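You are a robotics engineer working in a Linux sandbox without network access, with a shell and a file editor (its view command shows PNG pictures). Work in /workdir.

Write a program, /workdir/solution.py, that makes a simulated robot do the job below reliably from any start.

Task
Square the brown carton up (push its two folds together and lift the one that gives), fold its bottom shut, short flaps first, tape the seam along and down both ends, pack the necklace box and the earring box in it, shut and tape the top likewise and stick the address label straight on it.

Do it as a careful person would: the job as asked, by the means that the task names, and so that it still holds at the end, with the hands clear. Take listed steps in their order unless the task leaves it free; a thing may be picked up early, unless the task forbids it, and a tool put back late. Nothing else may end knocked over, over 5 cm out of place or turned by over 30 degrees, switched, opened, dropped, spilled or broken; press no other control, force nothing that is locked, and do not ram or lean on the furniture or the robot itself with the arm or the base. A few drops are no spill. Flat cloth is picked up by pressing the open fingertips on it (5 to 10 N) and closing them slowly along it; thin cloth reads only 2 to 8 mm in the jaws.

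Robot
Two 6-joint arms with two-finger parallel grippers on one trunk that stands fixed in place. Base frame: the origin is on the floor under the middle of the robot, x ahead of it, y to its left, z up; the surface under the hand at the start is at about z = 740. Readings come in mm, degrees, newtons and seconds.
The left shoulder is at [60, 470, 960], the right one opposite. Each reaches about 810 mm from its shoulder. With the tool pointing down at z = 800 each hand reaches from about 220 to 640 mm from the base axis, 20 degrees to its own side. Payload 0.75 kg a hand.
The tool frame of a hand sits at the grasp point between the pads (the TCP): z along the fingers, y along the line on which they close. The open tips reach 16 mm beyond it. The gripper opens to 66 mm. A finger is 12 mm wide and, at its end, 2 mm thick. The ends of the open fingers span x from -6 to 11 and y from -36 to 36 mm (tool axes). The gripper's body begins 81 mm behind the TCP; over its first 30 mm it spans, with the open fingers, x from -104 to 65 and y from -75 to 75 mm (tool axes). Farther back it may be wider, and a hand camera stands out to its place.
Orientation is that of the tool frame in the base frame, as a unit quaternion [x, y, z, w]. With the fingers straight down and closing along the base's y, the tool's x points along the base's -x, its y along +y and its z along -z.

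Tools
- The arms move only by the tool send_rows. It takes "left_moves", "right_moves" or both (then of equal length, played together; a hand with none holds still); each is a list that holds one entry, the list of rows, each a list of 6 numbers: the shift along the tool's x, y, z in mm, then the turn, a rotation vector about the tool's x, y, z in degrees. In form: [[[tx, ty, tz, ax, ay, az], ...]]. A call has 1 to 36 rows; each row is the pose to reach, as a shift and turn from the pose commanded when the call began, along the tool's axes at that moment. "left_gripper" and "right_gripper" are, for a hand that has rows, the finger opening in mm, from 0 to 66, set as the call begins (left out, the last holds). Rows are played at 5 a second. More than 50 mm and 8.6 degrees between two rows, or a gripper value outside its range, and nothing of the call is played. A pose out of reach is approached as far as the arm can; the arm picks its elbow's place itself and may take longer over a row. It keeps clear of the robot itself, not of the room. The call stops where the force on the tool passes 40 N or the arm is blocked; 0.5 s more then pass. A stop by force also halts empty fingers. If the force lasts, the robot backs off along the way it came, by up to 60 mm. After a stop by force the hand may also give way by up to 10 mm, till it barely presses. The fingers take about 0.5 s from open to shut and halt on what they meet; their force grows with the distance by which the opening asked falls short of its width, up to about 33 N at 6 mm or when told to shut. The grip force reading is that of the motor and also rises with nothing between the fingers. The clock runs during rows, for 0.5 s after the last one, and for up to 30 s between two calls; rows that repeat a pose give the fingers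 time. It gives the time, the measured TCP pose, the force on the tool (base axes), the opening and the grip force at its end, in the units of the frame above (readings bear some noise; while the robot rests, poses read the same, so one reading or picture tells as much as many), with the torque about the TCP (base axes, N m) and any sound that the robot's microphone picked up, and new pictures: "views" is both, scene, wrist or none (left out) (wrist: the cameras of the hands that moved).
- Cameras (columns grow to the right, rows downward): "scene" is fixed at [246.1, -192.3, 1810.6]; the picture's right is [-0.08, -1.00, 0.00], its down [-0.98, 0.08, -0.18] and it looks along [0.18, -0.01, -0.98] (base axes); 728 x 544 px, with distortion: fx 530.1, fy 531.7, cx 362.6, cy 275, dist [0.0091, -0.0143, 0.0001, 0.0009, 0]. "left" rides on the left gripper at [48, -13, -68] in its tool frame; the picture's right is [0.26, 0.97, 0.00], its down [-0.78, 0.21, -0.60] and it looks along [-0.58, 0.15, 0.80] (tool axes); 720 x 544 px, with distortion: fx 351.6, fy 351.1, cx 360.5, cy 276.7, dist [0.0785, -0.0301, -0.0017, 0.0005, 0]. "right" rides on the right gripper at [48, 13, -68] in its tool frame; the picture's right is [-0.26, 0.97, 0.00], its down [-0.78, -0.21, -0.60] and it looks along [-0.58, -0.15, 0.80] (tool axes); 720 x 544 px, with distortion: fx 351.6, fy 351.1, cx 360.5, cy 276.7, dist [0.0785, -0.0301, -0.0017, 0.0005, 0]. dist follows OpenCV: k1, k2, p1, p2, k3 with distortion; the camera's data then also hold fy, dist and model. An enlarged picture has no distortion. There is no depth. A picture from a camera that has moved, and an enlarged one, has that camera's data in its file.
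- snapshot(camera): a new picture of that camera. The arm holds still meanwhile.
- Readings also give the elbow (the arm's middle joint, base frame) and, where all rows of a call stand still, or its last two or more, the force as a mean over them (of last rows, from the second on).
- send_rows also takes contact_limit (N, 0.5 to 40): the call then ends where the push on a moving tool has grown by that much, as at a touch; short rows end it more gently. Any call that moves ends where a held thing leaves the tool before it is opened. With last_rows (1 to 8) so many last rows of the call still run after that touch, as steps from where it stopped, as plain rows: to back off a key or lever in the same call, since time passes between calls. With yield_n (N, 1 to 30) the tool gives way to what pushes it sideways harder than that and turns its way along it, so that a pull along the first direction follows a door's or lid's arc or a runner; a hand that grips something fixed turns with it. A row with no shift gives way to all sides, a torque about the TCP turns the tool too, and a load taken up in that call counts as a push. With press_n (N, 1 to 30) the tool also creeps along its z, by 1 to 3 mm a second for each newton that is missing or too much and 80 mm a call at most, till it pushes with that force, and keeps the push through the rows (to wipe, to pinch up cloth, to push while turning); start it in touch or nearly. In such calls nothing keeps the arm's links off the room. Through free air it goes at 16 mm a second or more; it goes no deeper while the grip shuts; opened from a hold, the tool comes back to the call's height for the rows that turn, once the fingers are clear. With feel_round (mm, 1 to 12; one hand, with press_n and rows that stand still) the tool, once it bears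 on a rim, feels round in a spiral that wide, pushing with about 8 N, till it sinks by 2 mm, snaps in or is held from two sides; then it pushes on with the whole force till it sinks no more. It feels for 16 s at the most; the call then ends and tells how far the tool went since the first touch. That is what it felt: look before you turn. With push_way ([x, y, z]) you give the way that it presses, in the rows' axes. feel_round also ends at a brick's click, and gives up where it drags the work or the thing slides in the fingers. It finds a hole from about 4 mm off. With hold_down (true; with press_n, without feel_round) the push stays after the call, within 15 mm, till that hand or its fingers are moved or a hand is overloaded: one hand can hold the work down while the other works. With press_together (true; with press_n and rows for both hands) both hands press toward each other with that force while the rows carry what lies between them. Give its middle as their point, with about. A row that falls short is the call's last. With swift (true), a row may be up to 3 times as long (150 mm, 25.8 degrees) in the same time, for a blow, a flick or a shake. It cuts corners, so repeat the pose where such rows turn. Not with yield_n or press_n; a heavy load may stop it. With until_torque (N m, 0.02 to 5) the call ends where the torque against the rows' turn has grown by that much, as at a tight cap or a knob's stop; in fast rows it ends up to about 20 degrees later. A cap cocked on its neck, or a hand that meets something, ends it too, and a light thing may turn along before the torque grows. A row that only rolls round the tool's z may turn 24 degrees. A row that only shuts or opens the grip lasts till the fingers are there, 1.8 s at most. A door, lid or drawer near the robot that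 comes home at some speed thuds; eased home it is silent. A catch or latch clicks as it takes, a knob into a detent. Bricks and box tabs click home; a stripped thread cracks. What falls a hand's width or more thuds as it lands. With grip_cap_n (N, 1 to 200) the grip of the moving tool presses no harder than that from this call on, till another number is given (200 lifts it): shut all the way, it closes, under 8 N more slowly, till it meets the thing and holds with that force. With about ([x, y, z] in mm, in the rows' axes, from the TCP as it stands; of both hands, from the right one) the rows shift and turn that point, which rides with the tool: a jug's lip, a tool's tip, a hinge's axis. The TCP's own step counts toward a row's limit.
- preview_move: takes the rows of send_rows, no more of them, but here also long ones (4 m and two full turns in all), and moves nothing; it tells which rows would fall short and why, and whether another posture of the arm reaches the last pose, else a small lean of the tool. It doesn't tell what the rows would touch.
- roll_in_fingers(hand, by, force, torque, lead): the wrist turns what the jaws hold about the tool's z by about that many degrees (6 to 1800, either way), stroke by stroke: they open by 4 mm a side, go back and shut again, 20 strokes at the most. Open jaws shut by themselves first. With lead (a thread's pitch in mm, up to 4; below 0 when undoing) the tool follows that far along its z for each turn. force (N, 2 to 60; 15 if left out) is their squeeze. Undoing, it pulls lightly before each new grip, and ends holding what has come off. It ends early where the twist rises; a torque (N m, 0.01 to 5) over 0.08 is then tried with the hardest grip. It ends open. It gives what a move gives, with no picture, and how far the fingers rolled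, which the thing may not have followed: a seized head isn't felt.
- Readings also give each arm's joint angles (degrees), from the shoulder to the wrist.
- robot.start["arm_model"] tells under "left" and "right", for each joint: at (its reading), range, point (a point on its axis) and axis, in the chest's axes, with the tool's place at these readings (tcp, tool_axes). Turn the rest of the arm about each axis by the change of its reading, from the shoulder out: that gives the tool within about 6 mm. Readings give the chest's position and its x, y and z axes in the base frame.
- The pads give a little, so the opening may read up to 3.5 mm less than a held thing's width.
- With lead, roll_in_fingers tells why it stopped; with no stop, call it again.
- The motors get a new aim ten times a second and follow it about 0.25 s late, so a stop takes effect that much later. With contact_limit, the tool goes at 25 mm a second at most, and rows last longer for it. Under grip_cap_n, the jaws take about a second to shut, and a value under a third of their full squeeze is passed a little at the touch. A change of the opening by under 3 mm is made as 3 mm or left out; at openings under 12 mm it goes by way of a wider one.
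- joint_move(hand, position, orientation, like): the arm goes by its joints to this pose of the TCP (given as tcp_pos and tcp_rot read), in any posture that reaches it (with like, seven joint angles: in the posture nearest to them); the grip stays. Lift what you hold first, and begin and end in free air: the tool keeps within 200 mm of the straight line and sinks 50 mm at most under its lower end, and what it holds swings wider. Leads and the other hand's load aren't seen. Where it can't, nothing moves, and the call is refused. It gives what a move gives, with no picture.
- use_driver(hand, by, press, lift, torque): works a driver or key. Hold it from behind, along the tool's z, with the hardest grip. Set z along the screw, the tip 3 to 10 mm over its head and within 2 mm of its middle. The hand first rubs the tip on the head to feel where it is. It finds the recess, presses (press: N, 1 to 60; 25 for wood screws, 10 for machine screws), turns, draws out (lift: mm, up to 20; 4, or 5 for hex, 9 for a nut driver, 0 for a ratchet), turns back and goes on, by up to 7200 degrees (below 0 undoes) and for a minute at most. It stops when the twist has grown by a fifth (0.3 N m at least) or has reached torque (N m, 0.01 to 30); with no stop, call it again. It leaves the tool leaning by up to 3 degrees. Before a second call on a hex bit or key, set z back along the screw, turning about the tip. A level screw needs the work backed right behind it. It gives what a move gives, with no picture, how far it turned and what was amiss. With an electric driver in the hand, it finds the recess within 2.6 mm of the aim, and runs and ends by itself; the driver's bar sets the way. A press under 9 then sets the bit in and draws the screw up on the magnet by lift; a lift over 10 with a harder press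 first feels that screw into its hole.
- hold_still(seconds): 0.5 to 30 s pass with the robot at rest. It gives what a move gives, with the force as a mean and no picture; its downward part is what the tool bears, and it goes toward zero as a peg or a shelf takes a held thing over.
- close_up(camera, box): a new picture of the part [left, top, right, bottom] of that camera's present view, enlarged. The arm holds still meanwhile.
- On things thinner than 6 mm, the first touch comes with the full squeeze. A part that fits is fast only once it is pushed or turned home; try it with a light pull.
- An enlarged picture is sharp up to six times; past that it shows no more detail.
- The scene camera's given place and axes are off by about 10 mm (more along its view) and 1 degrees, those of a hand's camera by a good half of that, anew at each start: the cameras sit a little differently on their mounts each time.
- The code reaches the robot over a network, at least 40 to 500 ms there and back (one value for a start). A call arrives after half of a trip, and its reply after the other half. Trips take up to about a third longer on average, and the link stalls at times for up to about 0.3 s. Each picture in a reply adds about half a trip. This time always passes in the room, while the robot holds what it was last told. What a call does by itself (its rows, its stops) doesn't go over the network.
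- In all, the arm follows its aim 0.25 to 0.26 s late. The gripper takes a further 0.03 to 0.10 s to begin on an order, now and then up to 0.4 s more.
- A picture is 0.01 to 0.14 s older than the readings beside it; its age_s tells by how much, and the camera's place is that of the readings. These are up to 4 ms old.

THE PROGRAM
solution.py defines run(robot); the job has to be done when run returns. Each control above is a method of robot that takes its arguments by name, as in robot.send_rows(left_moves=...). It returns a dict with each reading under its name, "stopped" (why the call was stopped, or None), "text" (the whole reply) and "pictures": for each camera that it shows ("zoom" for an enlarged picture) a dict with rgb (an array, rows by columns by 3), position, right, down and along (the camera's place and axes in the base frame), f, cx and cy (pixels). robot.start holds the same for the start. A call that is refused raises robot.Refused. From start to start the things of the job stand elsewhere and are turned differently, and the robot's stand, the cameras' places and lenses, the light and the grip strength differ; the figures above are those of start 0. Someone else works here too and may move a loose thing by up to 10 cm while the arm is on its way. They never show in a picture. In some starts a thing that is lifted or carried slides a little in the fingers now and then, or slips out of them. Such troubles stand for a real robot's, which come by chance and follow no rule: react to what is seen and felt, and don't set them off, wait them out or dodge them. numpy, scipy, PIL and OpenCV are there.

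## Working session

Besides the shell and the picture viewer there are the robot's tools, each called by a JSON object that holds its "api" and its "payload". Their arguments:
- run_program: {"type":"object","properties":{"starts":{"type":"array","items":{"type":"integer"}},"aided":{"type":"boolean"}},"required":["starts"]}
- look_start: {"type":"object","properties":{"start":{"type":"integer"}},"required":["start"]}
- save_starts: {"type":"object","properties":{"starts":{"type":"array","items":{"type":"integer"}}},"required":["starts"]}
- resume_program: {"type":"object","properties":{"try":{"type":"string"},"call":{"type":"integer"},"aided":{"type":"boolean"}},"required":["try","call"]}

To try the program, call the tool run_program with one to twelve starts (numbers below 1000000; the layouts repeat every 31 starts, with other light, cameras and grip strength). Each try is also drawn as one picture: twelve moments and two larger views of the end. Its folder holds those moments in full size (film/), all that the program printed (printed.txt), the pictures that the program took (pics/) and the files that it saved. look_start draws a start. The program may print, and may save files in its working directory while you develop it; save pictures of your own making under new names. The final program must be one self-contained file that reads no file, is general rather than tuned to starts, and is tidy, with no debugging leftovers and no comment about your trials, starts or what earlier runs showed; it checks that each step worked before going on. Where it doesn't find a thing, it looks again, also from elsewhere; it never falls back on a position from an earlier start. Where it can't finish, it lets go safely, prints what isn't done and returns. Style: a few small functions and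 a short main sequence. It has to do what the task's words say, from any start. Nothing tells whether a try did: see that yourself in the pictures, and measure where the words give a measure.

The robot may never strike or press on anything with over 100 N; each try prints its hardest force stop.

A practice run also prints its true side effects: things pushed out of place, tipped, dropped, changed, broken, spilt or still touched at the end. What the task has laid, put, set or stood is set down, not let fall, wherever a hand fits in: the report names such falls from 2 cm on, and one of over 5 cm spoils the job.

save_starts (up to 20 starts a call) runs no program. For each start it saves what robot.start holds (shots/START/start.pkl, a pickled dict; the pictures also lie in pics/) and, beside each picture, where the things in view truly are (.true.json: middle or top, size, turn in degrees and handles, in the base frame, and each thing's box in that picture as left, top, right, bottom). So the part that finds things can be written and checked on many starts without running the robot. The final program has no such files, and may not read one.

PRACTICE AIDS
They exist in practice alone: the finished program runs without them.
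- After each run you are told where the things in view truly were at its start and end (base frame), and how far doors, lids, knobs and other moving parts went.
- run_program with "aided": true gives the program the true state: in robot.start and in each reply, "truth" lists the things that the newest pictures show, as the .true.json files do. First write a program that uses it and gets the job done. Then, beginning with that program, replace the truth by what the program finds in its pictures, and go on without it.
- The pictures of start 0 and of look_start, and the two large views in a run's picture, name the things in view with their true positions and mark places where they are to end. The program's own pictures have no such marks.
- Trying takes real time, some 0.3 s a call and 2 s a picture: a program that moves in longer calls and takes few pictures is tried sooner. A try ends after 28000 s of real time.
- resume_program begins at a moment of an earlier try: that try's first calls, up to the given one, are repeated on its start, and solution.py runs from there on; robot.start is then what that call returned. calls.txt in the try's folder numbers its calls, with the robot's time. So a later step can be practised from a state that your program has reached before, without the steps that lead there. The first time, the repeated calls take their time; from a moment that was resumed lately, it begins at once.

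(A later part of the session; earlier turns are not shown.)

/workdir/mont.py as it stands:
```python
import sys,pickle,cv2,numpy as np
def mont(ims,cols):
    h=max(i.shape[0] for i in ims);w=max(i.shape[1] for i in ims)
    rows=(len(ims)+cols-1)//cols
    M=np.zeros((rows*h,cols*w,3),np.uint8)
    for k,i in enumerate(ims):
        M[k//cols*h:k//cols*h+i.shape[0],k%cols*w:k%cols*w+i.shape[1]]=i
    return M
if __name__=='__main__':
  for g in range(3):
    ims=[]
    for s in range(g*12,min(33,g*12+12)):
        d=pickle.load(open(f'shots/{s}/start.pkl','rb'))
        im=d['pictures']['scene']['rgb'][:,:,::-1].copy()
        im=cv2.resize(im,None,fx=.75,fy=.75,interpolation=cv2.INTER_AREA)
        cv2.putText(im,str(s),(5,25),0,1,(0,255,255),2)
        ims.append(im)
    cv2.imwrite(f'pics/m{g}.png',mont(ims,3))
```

```bash
cd /workdir; cat src/s3_room.py src/s4_calib.py
```

```text
# ---------------------------------------------------------------- keeping clear of things

class Box:
    def __init__(self, centre, R, size):
        self.centre, self.R, self.half = np.asarray(centre, float), R, np.asarray(size, float) / 2

    @property
    def yaw(self):
        return heading(self.R[:, 0])

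    def at(self, x, y, z):
        return self.centre + self.R @ [x, y, z]

    def moved(self, p, R):
        return Box(p + R @ self.centre, R @ self.R, self.half * 2)

    def grown(self, by):
        return Box(self.centre, self.R, (self.half + by) * 2)

    def skin(self, step=1e3):
        """Points on its surface; without a step, its corners."""
        grid = np.stack(np.meshgrid(*[np.linspace(-1, 1, int(2 * h / step) + 2) for h in self.half]), -1).reshape(-1, 3)
        return self.centre + (grid[np.abs(grid).max(1) > .999] * self.half) @ self.R.T


def span(low, high):
    return Box(np.add(low, high) / 2, np.eye(3), np.abs(np.subtract(high, low)))


def rod(a, b, width):
    return Box((a + b) / 2, frame(b - a, np.array([.1, .2, 1])), (width, width, norm(b - a)))


def gaps(points, boxes, radii=0):
    """How far balls round the points keep from each box."""
    local = points @ np.hstack([box.R for box in boxes]) - np.concatenate([box.centre @ box.R for box in boxes])
    beyond = (np.abs(local) - np.concatenate([box.half for box in boxes])).reshape(len(points), -1, 3)
    outside = np.maximum(beyond, 0)
    depth = np.minimum(np.maximum(np.maximum(beyond[..., 0], beyond[..., 1]), beyond[..., 2]), 0)
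    return (np.sqrt(np.einsum('ijk,ijk->ij', outside, outside)) + depth - np.reshape(radii, (-1, 1))).min(0)


PLATFORM = span((-400, -650, 633), (175, 650, 835))
GRIPPER = [span((-22, -75, -103), (22, 75, -81)), span((-104, -22, -111), (-22, 22, -96)),
           span((-125, -22, -145), (-22, 22, -111)), span((22, -24, -92), (65, 24, -66)),
           span((-32, -32, -200), (32, 32, -103))]
GRIPPER_SKIN = np.vstack([box.skin(14) for box in GRIPPER])
FINGER = np.linspace(np.linspace([(-1, 0, 16), (-1, 2, 16)], [(9, 0, 16), (9, 2, 16)], 3),
                     np.linspace([(-34, 4, -62), (-34, 33, -62)], [(31, 4, -62), (31, 33, -62)], 3), 8).reshape(-1, 3)
SWEEP = np.array([10, 9, 7, 3.5, 3.5, 2.5])


def arm_boxes(hand, q, opening):
    p, R, _, points = chain(hand, q)
    w = opening / 2
    fingers = [span((-34, -w - 33, -81), (31, w + 33, -25)), span((-17, -w - 17, -25), (20, w + 17, 16))]
    return [box.moved(p, R) for box in GRIPPER + fingers] + [rod(*points[2:4], 76), rod(*points[1:3], 80)]


def clearances(hand, q, opening, room, load=None, touching=False):
    """How far the arm and its load keep from each box. Touching, the fingertips may go somewhat into them."""
    p, R, _, points = chain(hand, q)
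    finger = FINGER + Y * opening / 2
    slack = -18 * np.clip((finger[:, 2] + 50) / 66, 0, 1) * touching
    hard = GRIPPER_SKIN if load is None else np.vstack([GRIPPER_SKIN, load])
    links = np.vstack([np.linspace(points[3], points[2], 9), np.linspace(points[2], points[1], 7)[1:5]])
    balls = np.vstack([p + np.vstack([finger, finger * [1, -1, 1], hard]) @ R.T, links])
    return gaps(balls, room, np.r_[slack, slack, np.zeros(len(hard)), np.full(len(links), 42)])


def trace(hand, poses, q):
    """Joint angles through the poses, from q on, or None where the arm can't follow smoothly."""
    way = []
    for last, pose in zip(poses[:1] + poses, poses):
        parts = 1 + int(angle_between(last[1], pose[1]) / 15)
        for k in range(1, parts + 1):
            new = inverse(hand, pose if k == parts else between(last, pose, k / parts), q)
            if joint_margin(new) < 2 or new[4] * np.sign(q[4]) < 12 or np.abs(new - q).max() > 60:
                return None
            q = new
        way.append(q)
    return way


class Plan:
    """Of the options (key: poses) for a hand, the one that leaves most room. Rooms: one for all poses, or one each."""

    def __init__(self, hand, options, opening, rooms, load=None, bar=-25):
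        self.hand, self.opening, self.score, self.joints = hand, opening, bar, None
        for key, poses in options.items():
            for first in postures(hand, *poses[0][:2]):
                way = trace(hand, poses, first)
                score = self.rate(way, rooms if isinstance(rooms[0], list) else [rooms] * len(poses), load)
                if score > self.score:
                    self.score, self.key, self.poses, self.joints = score, key, poses, way
        if self.joints is None:
            raise NoWay(f'the {hand} hand has no room to work')

    def rate(self, way, rooms, load):
        if way is None:
            return -np.inf
        cost = max(max(0, 20 - joint_margin(q)) * .6 + max(0, 25 - abs(q[4])) * .5 for q in way)
        cost += .03 * np.abs(np.diff(way, axis=0)).sum() + .02 * abs(way[0][3])
        score = 30 - cost
        for q, room in list(zip(way, rooms))[::-1]:
            if score > self.score:
                score = min(score, clearances(self.hand, q, self.opening, room, load, True).min() - cost)
        return score

    def boxes(self):
        return [box for q in self.joints for box in arm_boxes(self.hand, q, self.opening)]


def route(hand, a, b, opening, room, load=None):
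    """Joint angles to pass on a free way from a to b."""
    ends = [(q, clearances(hand, q, opening, room, load) - 3) for q in (a, b)]

    def free(u, v):
        for t in sorted(np.linspace(0, 1, int(np.abs(v - u) @ SWEEP / 30) + 2)[1:], key=lambda t: abs(t - .6)):
            q = u + (v - u) * t
            need = np.minimum(25, np.minimum(*(gap + np.abs(q - end) @ SWEEP * .04 for end, gap in ends)))
            if (clearances(hand, q, opening, room, load) < need).any():
                return False
        return True

    def raised(q, by):
        up = inverse(hand, shifted(forward(hand, q), by * Z), q)
        if joint_margin(up) > 2 and np.abs(up - q).max() < 60:
            return up
        return np.clip(q - [0, by / 8, 0, 0, 0, 0], LOWEST + 2, HIGHEST - 2)

    for via in [[]] + [[raised(q, by) for q in qs] for by in (60, 130, 220) for qs in ((a,), (b,), (a, b))]:
        if all(free(u, v) for u, v in zip([a] + via, via + [b])):
            return via + [b]
    way = random_route(a, b, free)
    if way is None:
        raise NoWay(f'the {hand} arm has no free way')
    short = []
    while len(way) > 1:
        way = way[next(i for i in range(len(way) - 1, 0, -1) if i == 1 or free(way[0], way[i])):]
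        short.append(way[0])
    return short


def random_route(a, b, free):
    """Grow trees of free steps from both ends till they meet."""
    rng, trees = np.random.default_rng(0), ([[a]], [[b]])

    def nearest(tree, q):
        return min(tree, key=lambda way: np.abs(way[-1] - q) @ SWEEP)

    for k in range(1500):
        aim = a + (b - a) * rng.random() + rng.normal([0, -15, 0, 0, 0, 0], [25, 25, 25, 40, 35, 40])
        aim = np.clip(aim, LOWEST + 3, HIGHEST - 3)
        way = nearest(trees[k % 2], aim)
        step = aim - way[-1]
        q = way[-1] + step * min(1, rng.choice([60, 200, 500]) / (np.abs(step) @ SWEEP))
        if free(way[-1], q):
            trees[k % 2].append(way + [q])
            rest = nearest(trees[1 - k % 2], q)
            if free(q, rest[-1]):
                return (way + [q] + rest[::-1])[::1 - 2 * (k % 2)]
    return None


def travel(bot, hand, q, room, opening=None, load=None):
    """Take an arm to q, clear of the room and of the other arm."""
    arm, mate = bot.arms[hand], bot.arms[other(hand)]
    room = room + arm_boxes(mate.hand, mate.goal, mate.opening)
    for via in route(hand, arm.goal, q, arm.opening if opening is None else opening, room, load):
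        bot.swing({hand: via}, None if opening is None else {hand: opening})
    if np.abs(arm.q - q).max() > 12:
        bot.jump(hand, q)


def approach(bot, plan, room):
    travel(bot, plan.hand, plan.joints[0], room, plan.opening)


def rise(bot, hands, height):
    """Lift hands straight up, or also toward their shoulders as far as their reach asks."""
    def above(arm):
        home = unit((shoulder(arm.hand) - arm.aim[0]) * [1, 1, 0])
        poses = [shifted(arm.aim, Z * height + home * back) for back in range(0, 96, 12)]
        return next((pose for pose in poses if joint_margin(inverse(arm.hand, pose, arm.goal)) > 4), arm.aim)

    bot.follow({hand: [above(bot.arms[hand])] for hand in hands}, speed=12)


# ---------------------------------------------------------------- calibration on the leaflet

PARKED = {'left': np.array([-10., -25, 110, 0, 90, 0]), 'right': np.array([-25., -25, 110, 0, 90, 0])}
GLANCES = {'right': [((280, -480, 1160), -50), ((470, -480, 1160), 100), ((280, 50, 1040), 150),
                     ((280, 50, 1160), 50), ((280, -80, 1040), -50)],
           'left': [((470, 120, 1040), 0), ((380, 120, 1160), -100), ((280, -150, 1160), -100),
                    ((470, -20, 940), 0), ((280, -20, 1160), 150)]}
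ERROR_SPREAD = np.array([1, .6, .6, 2, 2, 3, 8, 8, 8, .5, .5] * 2 + [15, 15, 15, 1.2, 1.2, 1.2, 150, 15, .05])


def eye_pose(hand, place, target, roll=0, dip=12):
    """Tool pose that puts the hand's camera at the place, with the target so many degrees above its axis."""
    s = SIDE[hand]
    mount = frame([-.58, .15 * s, .8], np.array([-.78, .21 * s, -.6]))
    R = frame(np.subtract(target, place), Z) @ rz(roll) @ rx(-dip) @ mount.T
    return place - R @ [48, -13 * s, -68], R


def leaflet_axes(yaw=0, slope=30):
    return rz(yaw) @ ry(slope) @ frame(X, -Z)


def match_spots(a, b, spots):
    """Where spots of one grey picture lie in another that is nearly aligned with it."""
    def peak(before, at, after):
        return .5 * (before - after) / min(before - 2 * at + after, -1e-9)

    found = []
    for x, y in spots:
        fit = cv2.matchTemplate(b[y - 15:y + 16, x - 15:x + 16], a[y - 11:y + 12, x - 11:x + 12], cv2.TM_CCOEFF_NORMED)
        j, i = np.unravel_index(fit.argmax(), fit.shape)
        if fit[j, i] > .9 and 0 < min(i, j) and max(i, j) < 8:
            found.append([(x, y), (x + i - 4 + peak(*fit[j, i - 1:i + 2]), y + j - 4 + peak(*fit[j - 1:j + 2, i]))])
    return np.array(found, float).reshape(-1, 2, 2).transpose(1, 0, 2)


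def match_leaflet(first, view, leaflet):
    """Pixels of the same spots of the leaflet in two views, or None."""
    size = np.array([760, 520])
    grid = np.dstack(np.meshgrid(*map(np.arange, size))).astype(float)

    def place(xy):
        return leaflet[0] + (xy - size / 2) @ leaflet[1][:, :2].T

    def flat(source, xy):
        return cv2.cvtColor(source.sample(place(xy)), cv2.COLOR_RGB2GRAY)

    def mapping(here, there, within):
        H, good = cv2.findHomography(here, there, cv2.RANSAC, within) if len(here) >= 15 else (None, None)
        return (H, good.ravel() > 0) if H is not None and good.sum() >= 15 else (None, None)

    a, sift = flat(first, grid), cv2.SIFT_create(contrastThreshold=.02)
    (keys_a, marks_a), (keys_b, marks_b) = (sift.detectAndCompute(image, None) for image in (a, flat(view, grid)))
    if min(len(keys_a), len(keys_b)) < 20:
        return None
    pairs = [m for m, second in cv2.BFMatcher().knnMatch(marks_a, marks_b, 2) if m.distance < .8 * second.distance]
    H, _ = mapping(np.array([keys_a[m.queryIdx].pt for m in pairs]), np.array([keys_b[m.trainIdx].pt for m in pairs]), 2)
    spots = cv2.goodFeaturesToTrack(a, 300, .02, 9).reshape(-1, 2).astype(int)
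    spots = spots[((spots >= 16) & (spots < size - 16)).all(1)]
    for _ in range(2):
        if H is None:
            return None
        b = flat(view, cv2.perspectiveTransform(grid, H))
        here, there = match_spots(*(cv2.GaussianBlur(image, (0, 0), 1) for image in (a, b)), spots)
        there = cv2.perspectiveTransform(there[None], H)[0] if len(there) else there
        H, good = mapping(here, there, .7)
    return None if H is None else (first.pixels(place(here[good])), view.pixels(place(there[good])))


def fit_errors(first, matches, middle):
    """Joint offsets and camera errors for each camera, the leaflet's plane, and the miss that remains in pixels."""
    def errors(x):
        return {'left': (x[:6], x[6:11]), 'right': (x[11:17], x[17:22]), 'scene': (None, x[22:28])}

    def spots(x, pixels):
        normal = leaflet_axes(x[29], 30 + x[30])[:, 2]
        return first.on_plane(pixels, middle + x[28] * X, normal, first.corrected(*errors(x)[first.camera]))

    def misses(scaled):
        x = scaled * ERROR_SPREAD
        return np.concatenate([(view.pixels(spots(x, here), view.corrected(*errors(x)[view.camera])) - there).ravel()
                               for view, here, there in matches] + [scaled])

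    rough = least_squares(misses, np.zeros(len(ERROR_SPREAD)), max_nfev=15)
    fit = least_squares(misses, rough.x, loss='soft_l1', f_scale=.5, max_nfev=15)
    x = fit.x * ERROR_SPREAD
    points = spots(x, np.vstack([here for _, here, _ in matches]))
    return errors(x), (np.median(points, 0), leaflet_axes(x[29], 30 + x[30])), np.median(np.abs(fit.fun))


def calibrate(bot):
    """Look at the leaflet from many postures to learn how joints and cameras truly stand. Gives its plane."""
    leaflet, matches = (np.array([740., -200, 870]), leaflet_axes()), []

    def glance(hand, place, roll, dip=12):
        for q in postures(hand, *eye_pose(hand, place, leaflet[0], roll, dip))[:1]:
            if joint_margin(q) > 2:
                bot.swing({hand: q})
                return bot.view(hand)
        return None

    def add(view):
        match = view and match_leaflet(first, view, leaflet)
        matches.extend([(view, *match)] if match else [])

    bot.swing(PARKED)
    first = glance('right', (300, -250, 1040), 0, 20)
    for hand, glances in GLANCES.items():
        for place, roll in glances:
            add(glance(hand, place, roll))
            if len(matches) == 2:
                leaflet = fit_errors(first, matches, leaflet[0])[1]
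        bot.swing({hand: PARKED[hand]})
    add(bot.view('scene', bot.view().box_round(Box(*leaflet, (440, 320, 0)).skin())))
    cameras = [view.camera for view, _, _ in matches]
    if min(cameras.count('left'), cameras.count('right'), 3 * cameras.count('scene')) < 3:
        raise Trouble('the leaflet was not seen well enough to calibrate the cameras')
    errors, leaflet, miss = fit_errors(first, matches, leaflet[0])
    if miss > .8:
        raise Trouble('the views of the leaflet do not agree')
    for hand, arm in bot.arms.items():
        change = errors[hand][0] - arm.offsets
        arm.q, arm.goal, (arm.offsets, arm.mount) = arm.q + change, arm.goal + change, errors[hand]
    bot.scene_error = errors['scene'][1]
    return leaflet
```

```bash
cd /workdir; cat src/s5_vision.py src/dv_hooks.py src/dv_survey.py dev/vw.py dev/p1.py
```

```text
# ---------------------------------------------------------------- fitting a thing's sketch to pictures

DIRECTIONS = 12
COLOURS = ['teal', 'pink', 'red', 'white', 'dark', 'brown']


def ramp(value, low, high):
    return np.clip((value - low) / (high - low), 0, 1)


def colour_maps(rgb):
    """For each pixel, from 0 to 1, how well it has each of the colours."""
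    image = cv2.GaussianBlur(rgb.astype(np.float32), (0, 0), 1) + 4
    top = image.max(2)
    r, g, b = np.moveaxis(image, 2, 0) / top
    grey = ramp(np.minimum(np.minimum(r, g), b), .62, .76)
    pink = ramp(r + b - 2 * g, .03, .1) * ramp(r - b, -.1, -.03) * ramp(b, .5, .6) * ramp(top, 90, 130)
    return {'teal': ramp(g - r, .1, .25) * ramp(g, .72, .82), 'pink': pink, 'white': grey * ramp(top, 130, 180) * (1 - pink),
            'red': ramp(r - g, .45, .55) * ramp(g - b, .22, .14), 'dark': ramp(top, 150, 110) * ramp(r - b, .25, .15),
            'brown': ramp(r - b, .17, .27) * ramp(g - b, .05, .11) * ramp(r - g, .5, .4)}


def edge_maps(rgb):
    """For each direction and pixel, from 0 to 1, how clearly an edge runs there."""
    r, g, b = np.moveaxis(np.log(cv2.GaussianBlur(rgb.astype(np.float32), (0, 0), .8) + 15), 2, 0)
    image = np.dstack([(r + g + b) / 3, 2 * (r - g), 1.5 * (g - b)])
    across, down = (cv2.Sobel(image, cv2.CV_32F, i, 1 - i, scale=1 / 8) for i in (1, 0))
    x, y = np.meshgrid(*[np.arange(-7, 8)] * 2)
    maps = []
    for angle in np.arange(DIRECTIONS) * 180 / DIRECTIONS:
        c, s = float(cos(angle)), float(sin(angle))
        kernel = np.exp(-(x * c + y * s) ** 2 / 24 - (y * c - x * s) ** 2 / .5)
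        slope = cv2.filter2D(down * c - across * s, -1, kernel / kernel.sum())
        maps.append(np.sqrt(np.einsum('ijk,ijk->ij', slope, slope)))
    strongest = cv2.dilate(np.max(maps, 0), np.ones((5, 5)))
    return [(strength / (strongest + .006)) ** 2 for strength in maps]


def covered(view, boxes=()):
    """Mask of the pixels that the arms and these boxes take, or that show nothing."""
    shapes = [box.skin(60) for box in boxes]
    for hand, (q, opening) in view.arms.items():
        p, R = forward(hand, q)
        shapes += [p + (FINGER + Y * opening / 2) * [1.05, side, 1] @ R.T for side in (1, -1)]
        if hand != view.camera:
            parts = arm_boxes(hand, q, opening)
            shapes += [box.grown(8).skin(60) for box in parts[:5]] + [box.grown(22).skin(60) for box in parts[7:]]
    mask = (view.rgb.max(2) == 0).astype(np.uint8)
    for points in shapes:
        points = points[(points - view.eye[0]) @ view.eye[1][:, 2] > 8]
        if len(points) > 2:
            cv2.fillConvexPoly(mask, cv2.convexHull(view.pixels(points).astype(np.int32)), 1)
    mask[[0, -1]] = mask[:, [0, -1]] = 1
    return cv2.dilate(mask, np.ones((9, 9))) > 0


class Evidence:
    """A view as maps that speak for (above 0) or against (below 0) an edge or a colour at each pixel."""

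    def __init__(self, view, hiding=()):
        self.view, self.open, self.colours = view, ~covered(view, hiding), colour_maps(view.rgb)
        self.sharp = [edges * 1.5 - .3 for edges in edge_maps(view.rgb)] + [2 * self.colours[c] - 1 for c in COLOURS]
        self.stacks = {}

    def maps(self, slack):
        """All maps, with their edges widened by so many pixels."""
        if slack not in self.stacks:
            disc = cv2.getStructuringElement(cv2.MORPH_ELLIPSE, (2 * slack + 1,) * 2)
            wide = [cv2.dilate(edges, disc) for edges in self.sharp[:DIRECTIONS]]
            wide = [edges - max(0, edges[self.open].mean()) if slack and self.open.any() else edges for edges in wide]
            self.stacks[slack] = (np.array(wide + self.sharp[DIRECTIONS:], np.float32) * self.open).ravel()
        return self.stacks[slack]


class Sketch:
    """A thing's look in its own frame: its edges, patches (points, colour, weight), and solids that may hide them."""

    def __init__(self, solids=(), lines=None, patches=(), step=6):
        self.solids, rows = list(solids), []
        for a, b in [line for box in solids for line in box_lines(box)] if lines is None else lines:
            a, b = np.array([a, b], float)
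            count = 1 + int(norm(b - a) / step)
            rows += [[*a + (b - a) * (k + .5) / count, *unit(b - a), -1, 1] for k in range(count)]
        total = max(len(rows), 1)
        for points, colour, weight in patches:
            rows += [[*point, 0, 0, 0, COLOURS.index(colour), weight * total / len(points)] for point in points]
        rows = np.array(rows)
        self.points, self.ways, self.colours, self.weights = rows[:, :3], rows[:, 3:6], rows[:, 6].astype(int), rows[:, 7]

    def marks(self, view, place, most=None):
        """The points that face the view with the thing at a place (x, y, yaw): where, their map and their weight."""
        R, origin = rz(place[2]), np.r_[place[:2], 0]
        keep = np.flatnonzero(in_sight((view.eye[0] - origin) @ R, self.points, self.solids))
        if most and len(keep) > most:
            keep = keep[np.linspace(0, len(keep) - 1, most).astype(int)]
        points = origin + self.points[keep] @ R.T
        run = view.pixels(points + self.ways[keep] @ R.T) - view.pixels(points)
        direction = np.round(heading(run.T) * DIRECTIONS / 180).astype(int) % DIRECTIONS
        weights = self.weights[keep]
        return points, np.where(self.colours[keep] < 0, direction, DIRECTIONS + self.colours[keep]), weights


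def box_lines(box):
    corners = box.skin()
    return [(a, b) for a, b in itertools.combinations(corners, 2) if (np.abs((a - b) @ box.R) > .01).sum() == 1]


def ring(points):
    return list(zip(points, np.roll(points, 1, 0)))


def rectangle(x0, x1, y0, y1, z):
    return ring([(x0, y0, z), (x1, y0, z), (x1, y1, z), (x0, y1, z)])


def circle(x, y, z, radius, count=36):
    return np.array([(x + radius * cos(a), y + radius * sin(a), z) for a in np.arange(count) * 360 / count])


def area(x0, x1, y0, y1, z, step=10):
    return np.array([(x, y, z) for x in np.linspace(x0, x1, int((x1 - x0) / step) + 2)
                     for y in np.linspace(y0, y1, int((y1 - y0) / step) + 2)])


def in_sight(eye, points, solids):
    free = np.ones(len(points), bool)
    for box in solids:
        start, way = (points - box.centre) @ box.R, (eye - points) @ box.R + 1e-9
        a, b = ((side * np.maximum(box.half - .3, .01) - start) / way for side in (-1, 1))
        free &= np.maximum(np.minimum(a, b).max(1), 0) > np.maximum(a, b).min(1)
    return free


def agreement(evidence, sketch, place, shifts=np.zeros((1, 2)), slack=0, most=None):
    """For each shift of the place, the sum of what a view says for the sketch; and the weight of all that faces it."""
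    view = evidence.view
    points, kinds, weights = sketch.marks(view, place, most)
    lens = view.eye[1] @ view.K.T
    seen, moves = ((points - view.eye[0]) @ lens).astype(np.float32), (shifts @ lens[:2]).astype(np.float32)
    u, v, depth = (seen[:, k] + moves[:, k, None] for k in range(3))
    (width, height), depth = view.size, np.maximum(depth, 1)
    u, v = (np.clip(w / depth + .5, 0, size - 1).astype(np.int32) for w, size in ((u, width), (v, height)))
    pixel = view.K[0, 0] / norm(view.eye[0] - [*place[:2], TABLE + 40])
    maps = evidence.maps(min(int(slack * pixel), 8))
    return maps[(kinds * height + v) * width + u] @ weights, np.abs(weights).sum() + 1e-9


def scan(evidences, sketch, place, reach, turn, step, turn_step, most=None):
    """Scores on a grid of places round the given one, best first."""
    def grid(half, step):
        return np.arange(-int(half / step), int(half / step) + 1) * step

    shifts = np.array([(x, y) for x in grid(reach[0], step) for y in grid(reach[1], step)], float)
    rows = []
    for yaw in place[2] + grid(turn, turn_step):
        sums = [agreement(e, sketch, (*place[:2], yaw), shifts, step * .7, most) for e in evidences]
        score = sum(total for total, _ in sums) / sum(weight for _, weight in sums)
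        rows.append(np.column_stack([place[:2] + shifts, np.full(len(shifts), yaw), score]))
    rows = np.vstack(rows)
    return rows[np.argsort(-rows[:, 3])]


def locate(evidences, sketch, place, reach, turn, step=5):
    """The place (x, y, yaw) within reach and turn of the given one where the sketch fits the views best."""
    per_mm = np.degrees(1 / np.abs(sketch.points[:, :2] - sketch.points[:, :2].mean(0)).max()) * 1.3
    rows = scan(evidences, sketch, np.array(place, float), np.broadcast_to(reach, 2), turn, step, step * per_mm, 160)
    found = []
    while len(rows) and len(found) < 5:
        best = rows[0]
        rows = rows[np.abs(rows[:, :3] - best[:3]) @ [1, 1, 1 / per_mm] > 3 * step]
        for half, fine in ((step, step / 3.5), (step / 3.4, .4)):
            best = scan(evidences, sketch, best[:3], (half, half), min(turn, half * per_mm), fine, fine * per_mm)[0]
        found.append(best)
    return max(found, key=lambda row: row[3])[:3]


def judge(evidences, sketch, place):
    """How well what is seen of the sketch fits, and what share of it is seen."""
    said, seen, whole = np.zeros(3)
    for evidence in evidences:
        total, weight = agreement(evidence, sketch, place)
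        points, _, weights = sketch.marks(evidence.view, place)
        u, v = np.clip(evidence.view.pixels(points) + .5, 0, evidence.view.size - 1).astype(int).T
        said, seen, whole = said + total[0], seen + np.abs(weights) @ evidence.open[v, u], whole + weight
    return said / max(seen, 1e-9), seen / whole * len(evidences)


# ---- DEV HOOKS
import pickle, time, copy, traceback, os
np.set_printoptions(precision=1, suppress=True, linewidth=200)
class Log:
    def __init__(self, robot):
        self.robot = robot; self.start = robot.start; self.Refused = robot.Refused; self.n = 0; self.truth = {}; self.t = robot.start.get('t', 0); self.views = []
        self.took(robot.start)
    def took(self, r):
        if 'truth' in r: self.last = {t['name'].replace('brown carton ', ''): t for t in r['truth']}; self.truth.update(self.last)
        if r.get('t'): self.t = r['t']
    def __getattr__(self, name):
        def f(**kw):
            try: r = getattr(self.robot, name)(**kw)
            finally: self.n += 1
            self.took(r); self.reply = r
            if r.get('stopped'): print(f'  STOP {self.t:.0f}s call {self.n}', str(r['stopped'])[:90])
            if 'short' in r['text']: print(f'  SHORT {self.t:.0f}s call {self.n}', [l[:150] for l in r['text'].split('\n') if 'short' in l])
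            return r
        return f
_view = Bot.view
def _logged_view(self, camera='scene', box=None):
    v = _view(self, camera, box); log = self.robot
    if isinstance(log, Log):
        d = dict(vars(v)); d['rgb'] = None; d.update(truth=copy.deepcopy(getattr(log, 'last', {})), zoom=box is not None, call=log.n, tag=getattr(log, 'tag', ''), t=log.t)
        log.views.append(d); v.index = len(log.views)-1
    return v
Bot.view = _logged_view
def dump_views(log): pickle.dump(log.views, open('views.pkl', 'wb'))
def run(robot):
    log = Log(robot); bot = Bot(log); t0 = time.process_time()
    try:
        for hand in SIDE: bot.jump(hand)
        global fit_errors
        fe = fit_errors
        def fit_errors(first, matches, middle):
            r = fe(first, matches, middle)
            if matches[-1][0].camera == 'scene' or len(matches) > 5: print([(v.camera[0], len(a)) for v, a, b in matches], round(r[2], 2))
            return r
        log.tag = 'cal'; leaflet = calibrate(bot)
        pickle.dump(({h: dict(vars(a)) for h, a in bot.arms.items()}, bot.scene_error, leaflet), open('cal.pkl', 'wb'))
        print('call', log.n, 'leaflet', leaflet[0], heading(leaflet[1][:, 2]), 'cpu', round(time.process_time()-t0))
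        log.tag = 'survey'; v = bot.view()
        for lo, hi in (((240, -440, 740), (700, 110, 760)), ((250, -100, 740), (700, 400, 820)), ((250, -680, 740), (760, -330, 800))):
            bot.view('scene', v.box_round(span(lo, hi).skin()))
        for hand, place, target in (('right', (330, -250, 1130), (460, -170, 740)), ('left', (330, 170, 1130), (460, 110, 740)), ('left', (330, -20, 1130), (460, -130, 740))):
            plan = Plan(hand, {r: [eye_pose(hand, place, target, r, 14)] for r in range(-180, 180, 30)}, 66, [PLATFORM])
            bot.swing({hand: plan.joints[0]}); bot.view(hand); bot.swing({hand: PARKED[hand]})
    finally: dump_views(log)
import sys,glob,pickle,cv2
sys.path.insert(0,'/workdir')
from mont import mont
import re,json
for f in sorted(glob.glob('/workdir/src/s[0-9]_*.py')): exec(compile(open(f).read(),f,'exec'))
np.set_printoptions(precision=1, suppress=True, linewidth=200)
def load_views(run):
    d=glob.glob(f'/workdir/runs/{run}')[0]; L=pickle.load(open(d+'/views.pkl','rb'))
    fs=sorted(glob.glob(d+'/pics/*.png'),key=lambda f:int(f.split('/')[-1].split('_')[0]))
    fs=[f for f in fs if not f.split('/')[-1].startswith('000')][-len(L):] if len(L) else []
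    out=[]
    for f,s in zip(fs,L):
        v=View.__new__(View); vars(v).update(s); v.file=f; v.rgb=np.ascontiguousarray(cv2.imread(f)[...,::-1]); out.append(v)
        j=json.load(open(f[:-4]+'.json')) if not hasattr(v,'lens') else None
        if j is None: v.K=np.array([[v.focal[0],0,v.middle[0]],[0,v.focal[1],v.middle[1]],Z])
        else: v.lens=np.array(j.get('dist',np.zeros(5)),float)
        v.rgb=cv2.undistort(v.rgb,v.K,v.lens)
        assert f.endswith(('zoom' if v.zoom else v.camera)+'.png'),(f,v.camera)
    return out
def draw(v,lines=(),dots=None,sc=1,gain=1,text=None,col=(255,255,0)):
    im=cv2.convertScaleAbs(cv2.resize(v.rgb[...,::-1],None,fx=sc,fy=sc,interpolation=cv2.INTER_AREA if sc<1 else cv2.INTER_CUBIC),alpha=gain)
    for L in lines:
        uv=(v.pixels(np.array(L,float))+.5)*sc-.5
        if np.abs(uv).max()<5e3: cv2.polylines(im,[np.round(uv*8).astype(np.int32)],False,col,1,cv2.LINE_AA,3)
    if dots is not None:
        for u in np.round((v.pixels(dots)+.5)*sc-.5).astype(int): cv2.circle(im,tuple(int(x) for x in u),1,col,-1)
    if text is not None: cv2.putText(im,str(text),(4,16),0,.55,(0,255,255),2)
    return im
def save(ims,cols): cv2.imwrite('/workdir/pics/a.png',mont(ims,cols))
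def all_truth(views):
    T={}
    for v in views: T.update(v.truth)
    return T
exec(open('/workdir/dev/vw.py').read())
import time
def item_sketch(size,colour):
    a,b,h=size[0]/2,size[1]/2,size[2]
    return Sketch([span((-a,-b,TABLE),(a,b,TABLE+h))],patches=[(area(-a+5,a-5,-b+5,b-5,TABLE+h),colour,.7)],step=4)
def flat_sketch():
    z=lambda x:TABLE+np.interp(x,[-105,45,255],[7,12,11])
    P=lambda x,y:(x,y,z(x))
    lines=[(P(x,-50),P(x,50)) for x in (-105,255)]
    for s in (1,-1):
        for x0,x1 in ((-102,42),(48,252)):
            lines+=ring([P(x0,s*50.5),P(x1,s*50.5),P(x1,s*125.5),P(x0,s*125.5)])
    return Sketch([],lines,[(area(-90,240,-110,110,750,40),'brown',.3)])
if __name__=='__main__':
  ims=[]
  for s in (1,5,9,11,15,21,22,27):
    V=load_views(f'087_start{s}'); T=all_truth(V); V=[v for v in V if v.tag=='survey']; t0=time.time()
    E=[Evidence(v) for v in V]; t1=time.time(); row=f'{s:2d} ev {t1-t0:.1f}'
    def rep(n,sk,ks,period,start=None):
        global row
        t=T[n]; tp=np.r_[t['centre'][:2],t['yaw']]; row+=f'\n   {n[:8]}'
        for k in ks:
            t0=time.time()
            p=locate([E[k]],sk,*(start if k==ks[0] else (p0,10,5))); q,seen=judge([E[k]],sk,p)
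            if k==ks[0]: p0=p
            d=p-tp; d[2]=wrap(d[2],period); row+=f' | {k}:{d} q{q:.2f} s{seen:.2f} {time.time()-t0:.1f}s'
        return p0
    p=rep('brown carton',flat_sketch(),(0,1,4,6),360,((470,-130,-90),(170,200),180,7))
    rep('necklace box',item_sketch((50,120,30),'teal'),(0,2,5),180,((430,130,0),(170,240),90))
    rep('earring box',item_sketch((50,70,34),'pink'),(0,2,5),180,((430,130,0),(170,240),90))
    print(row)
```

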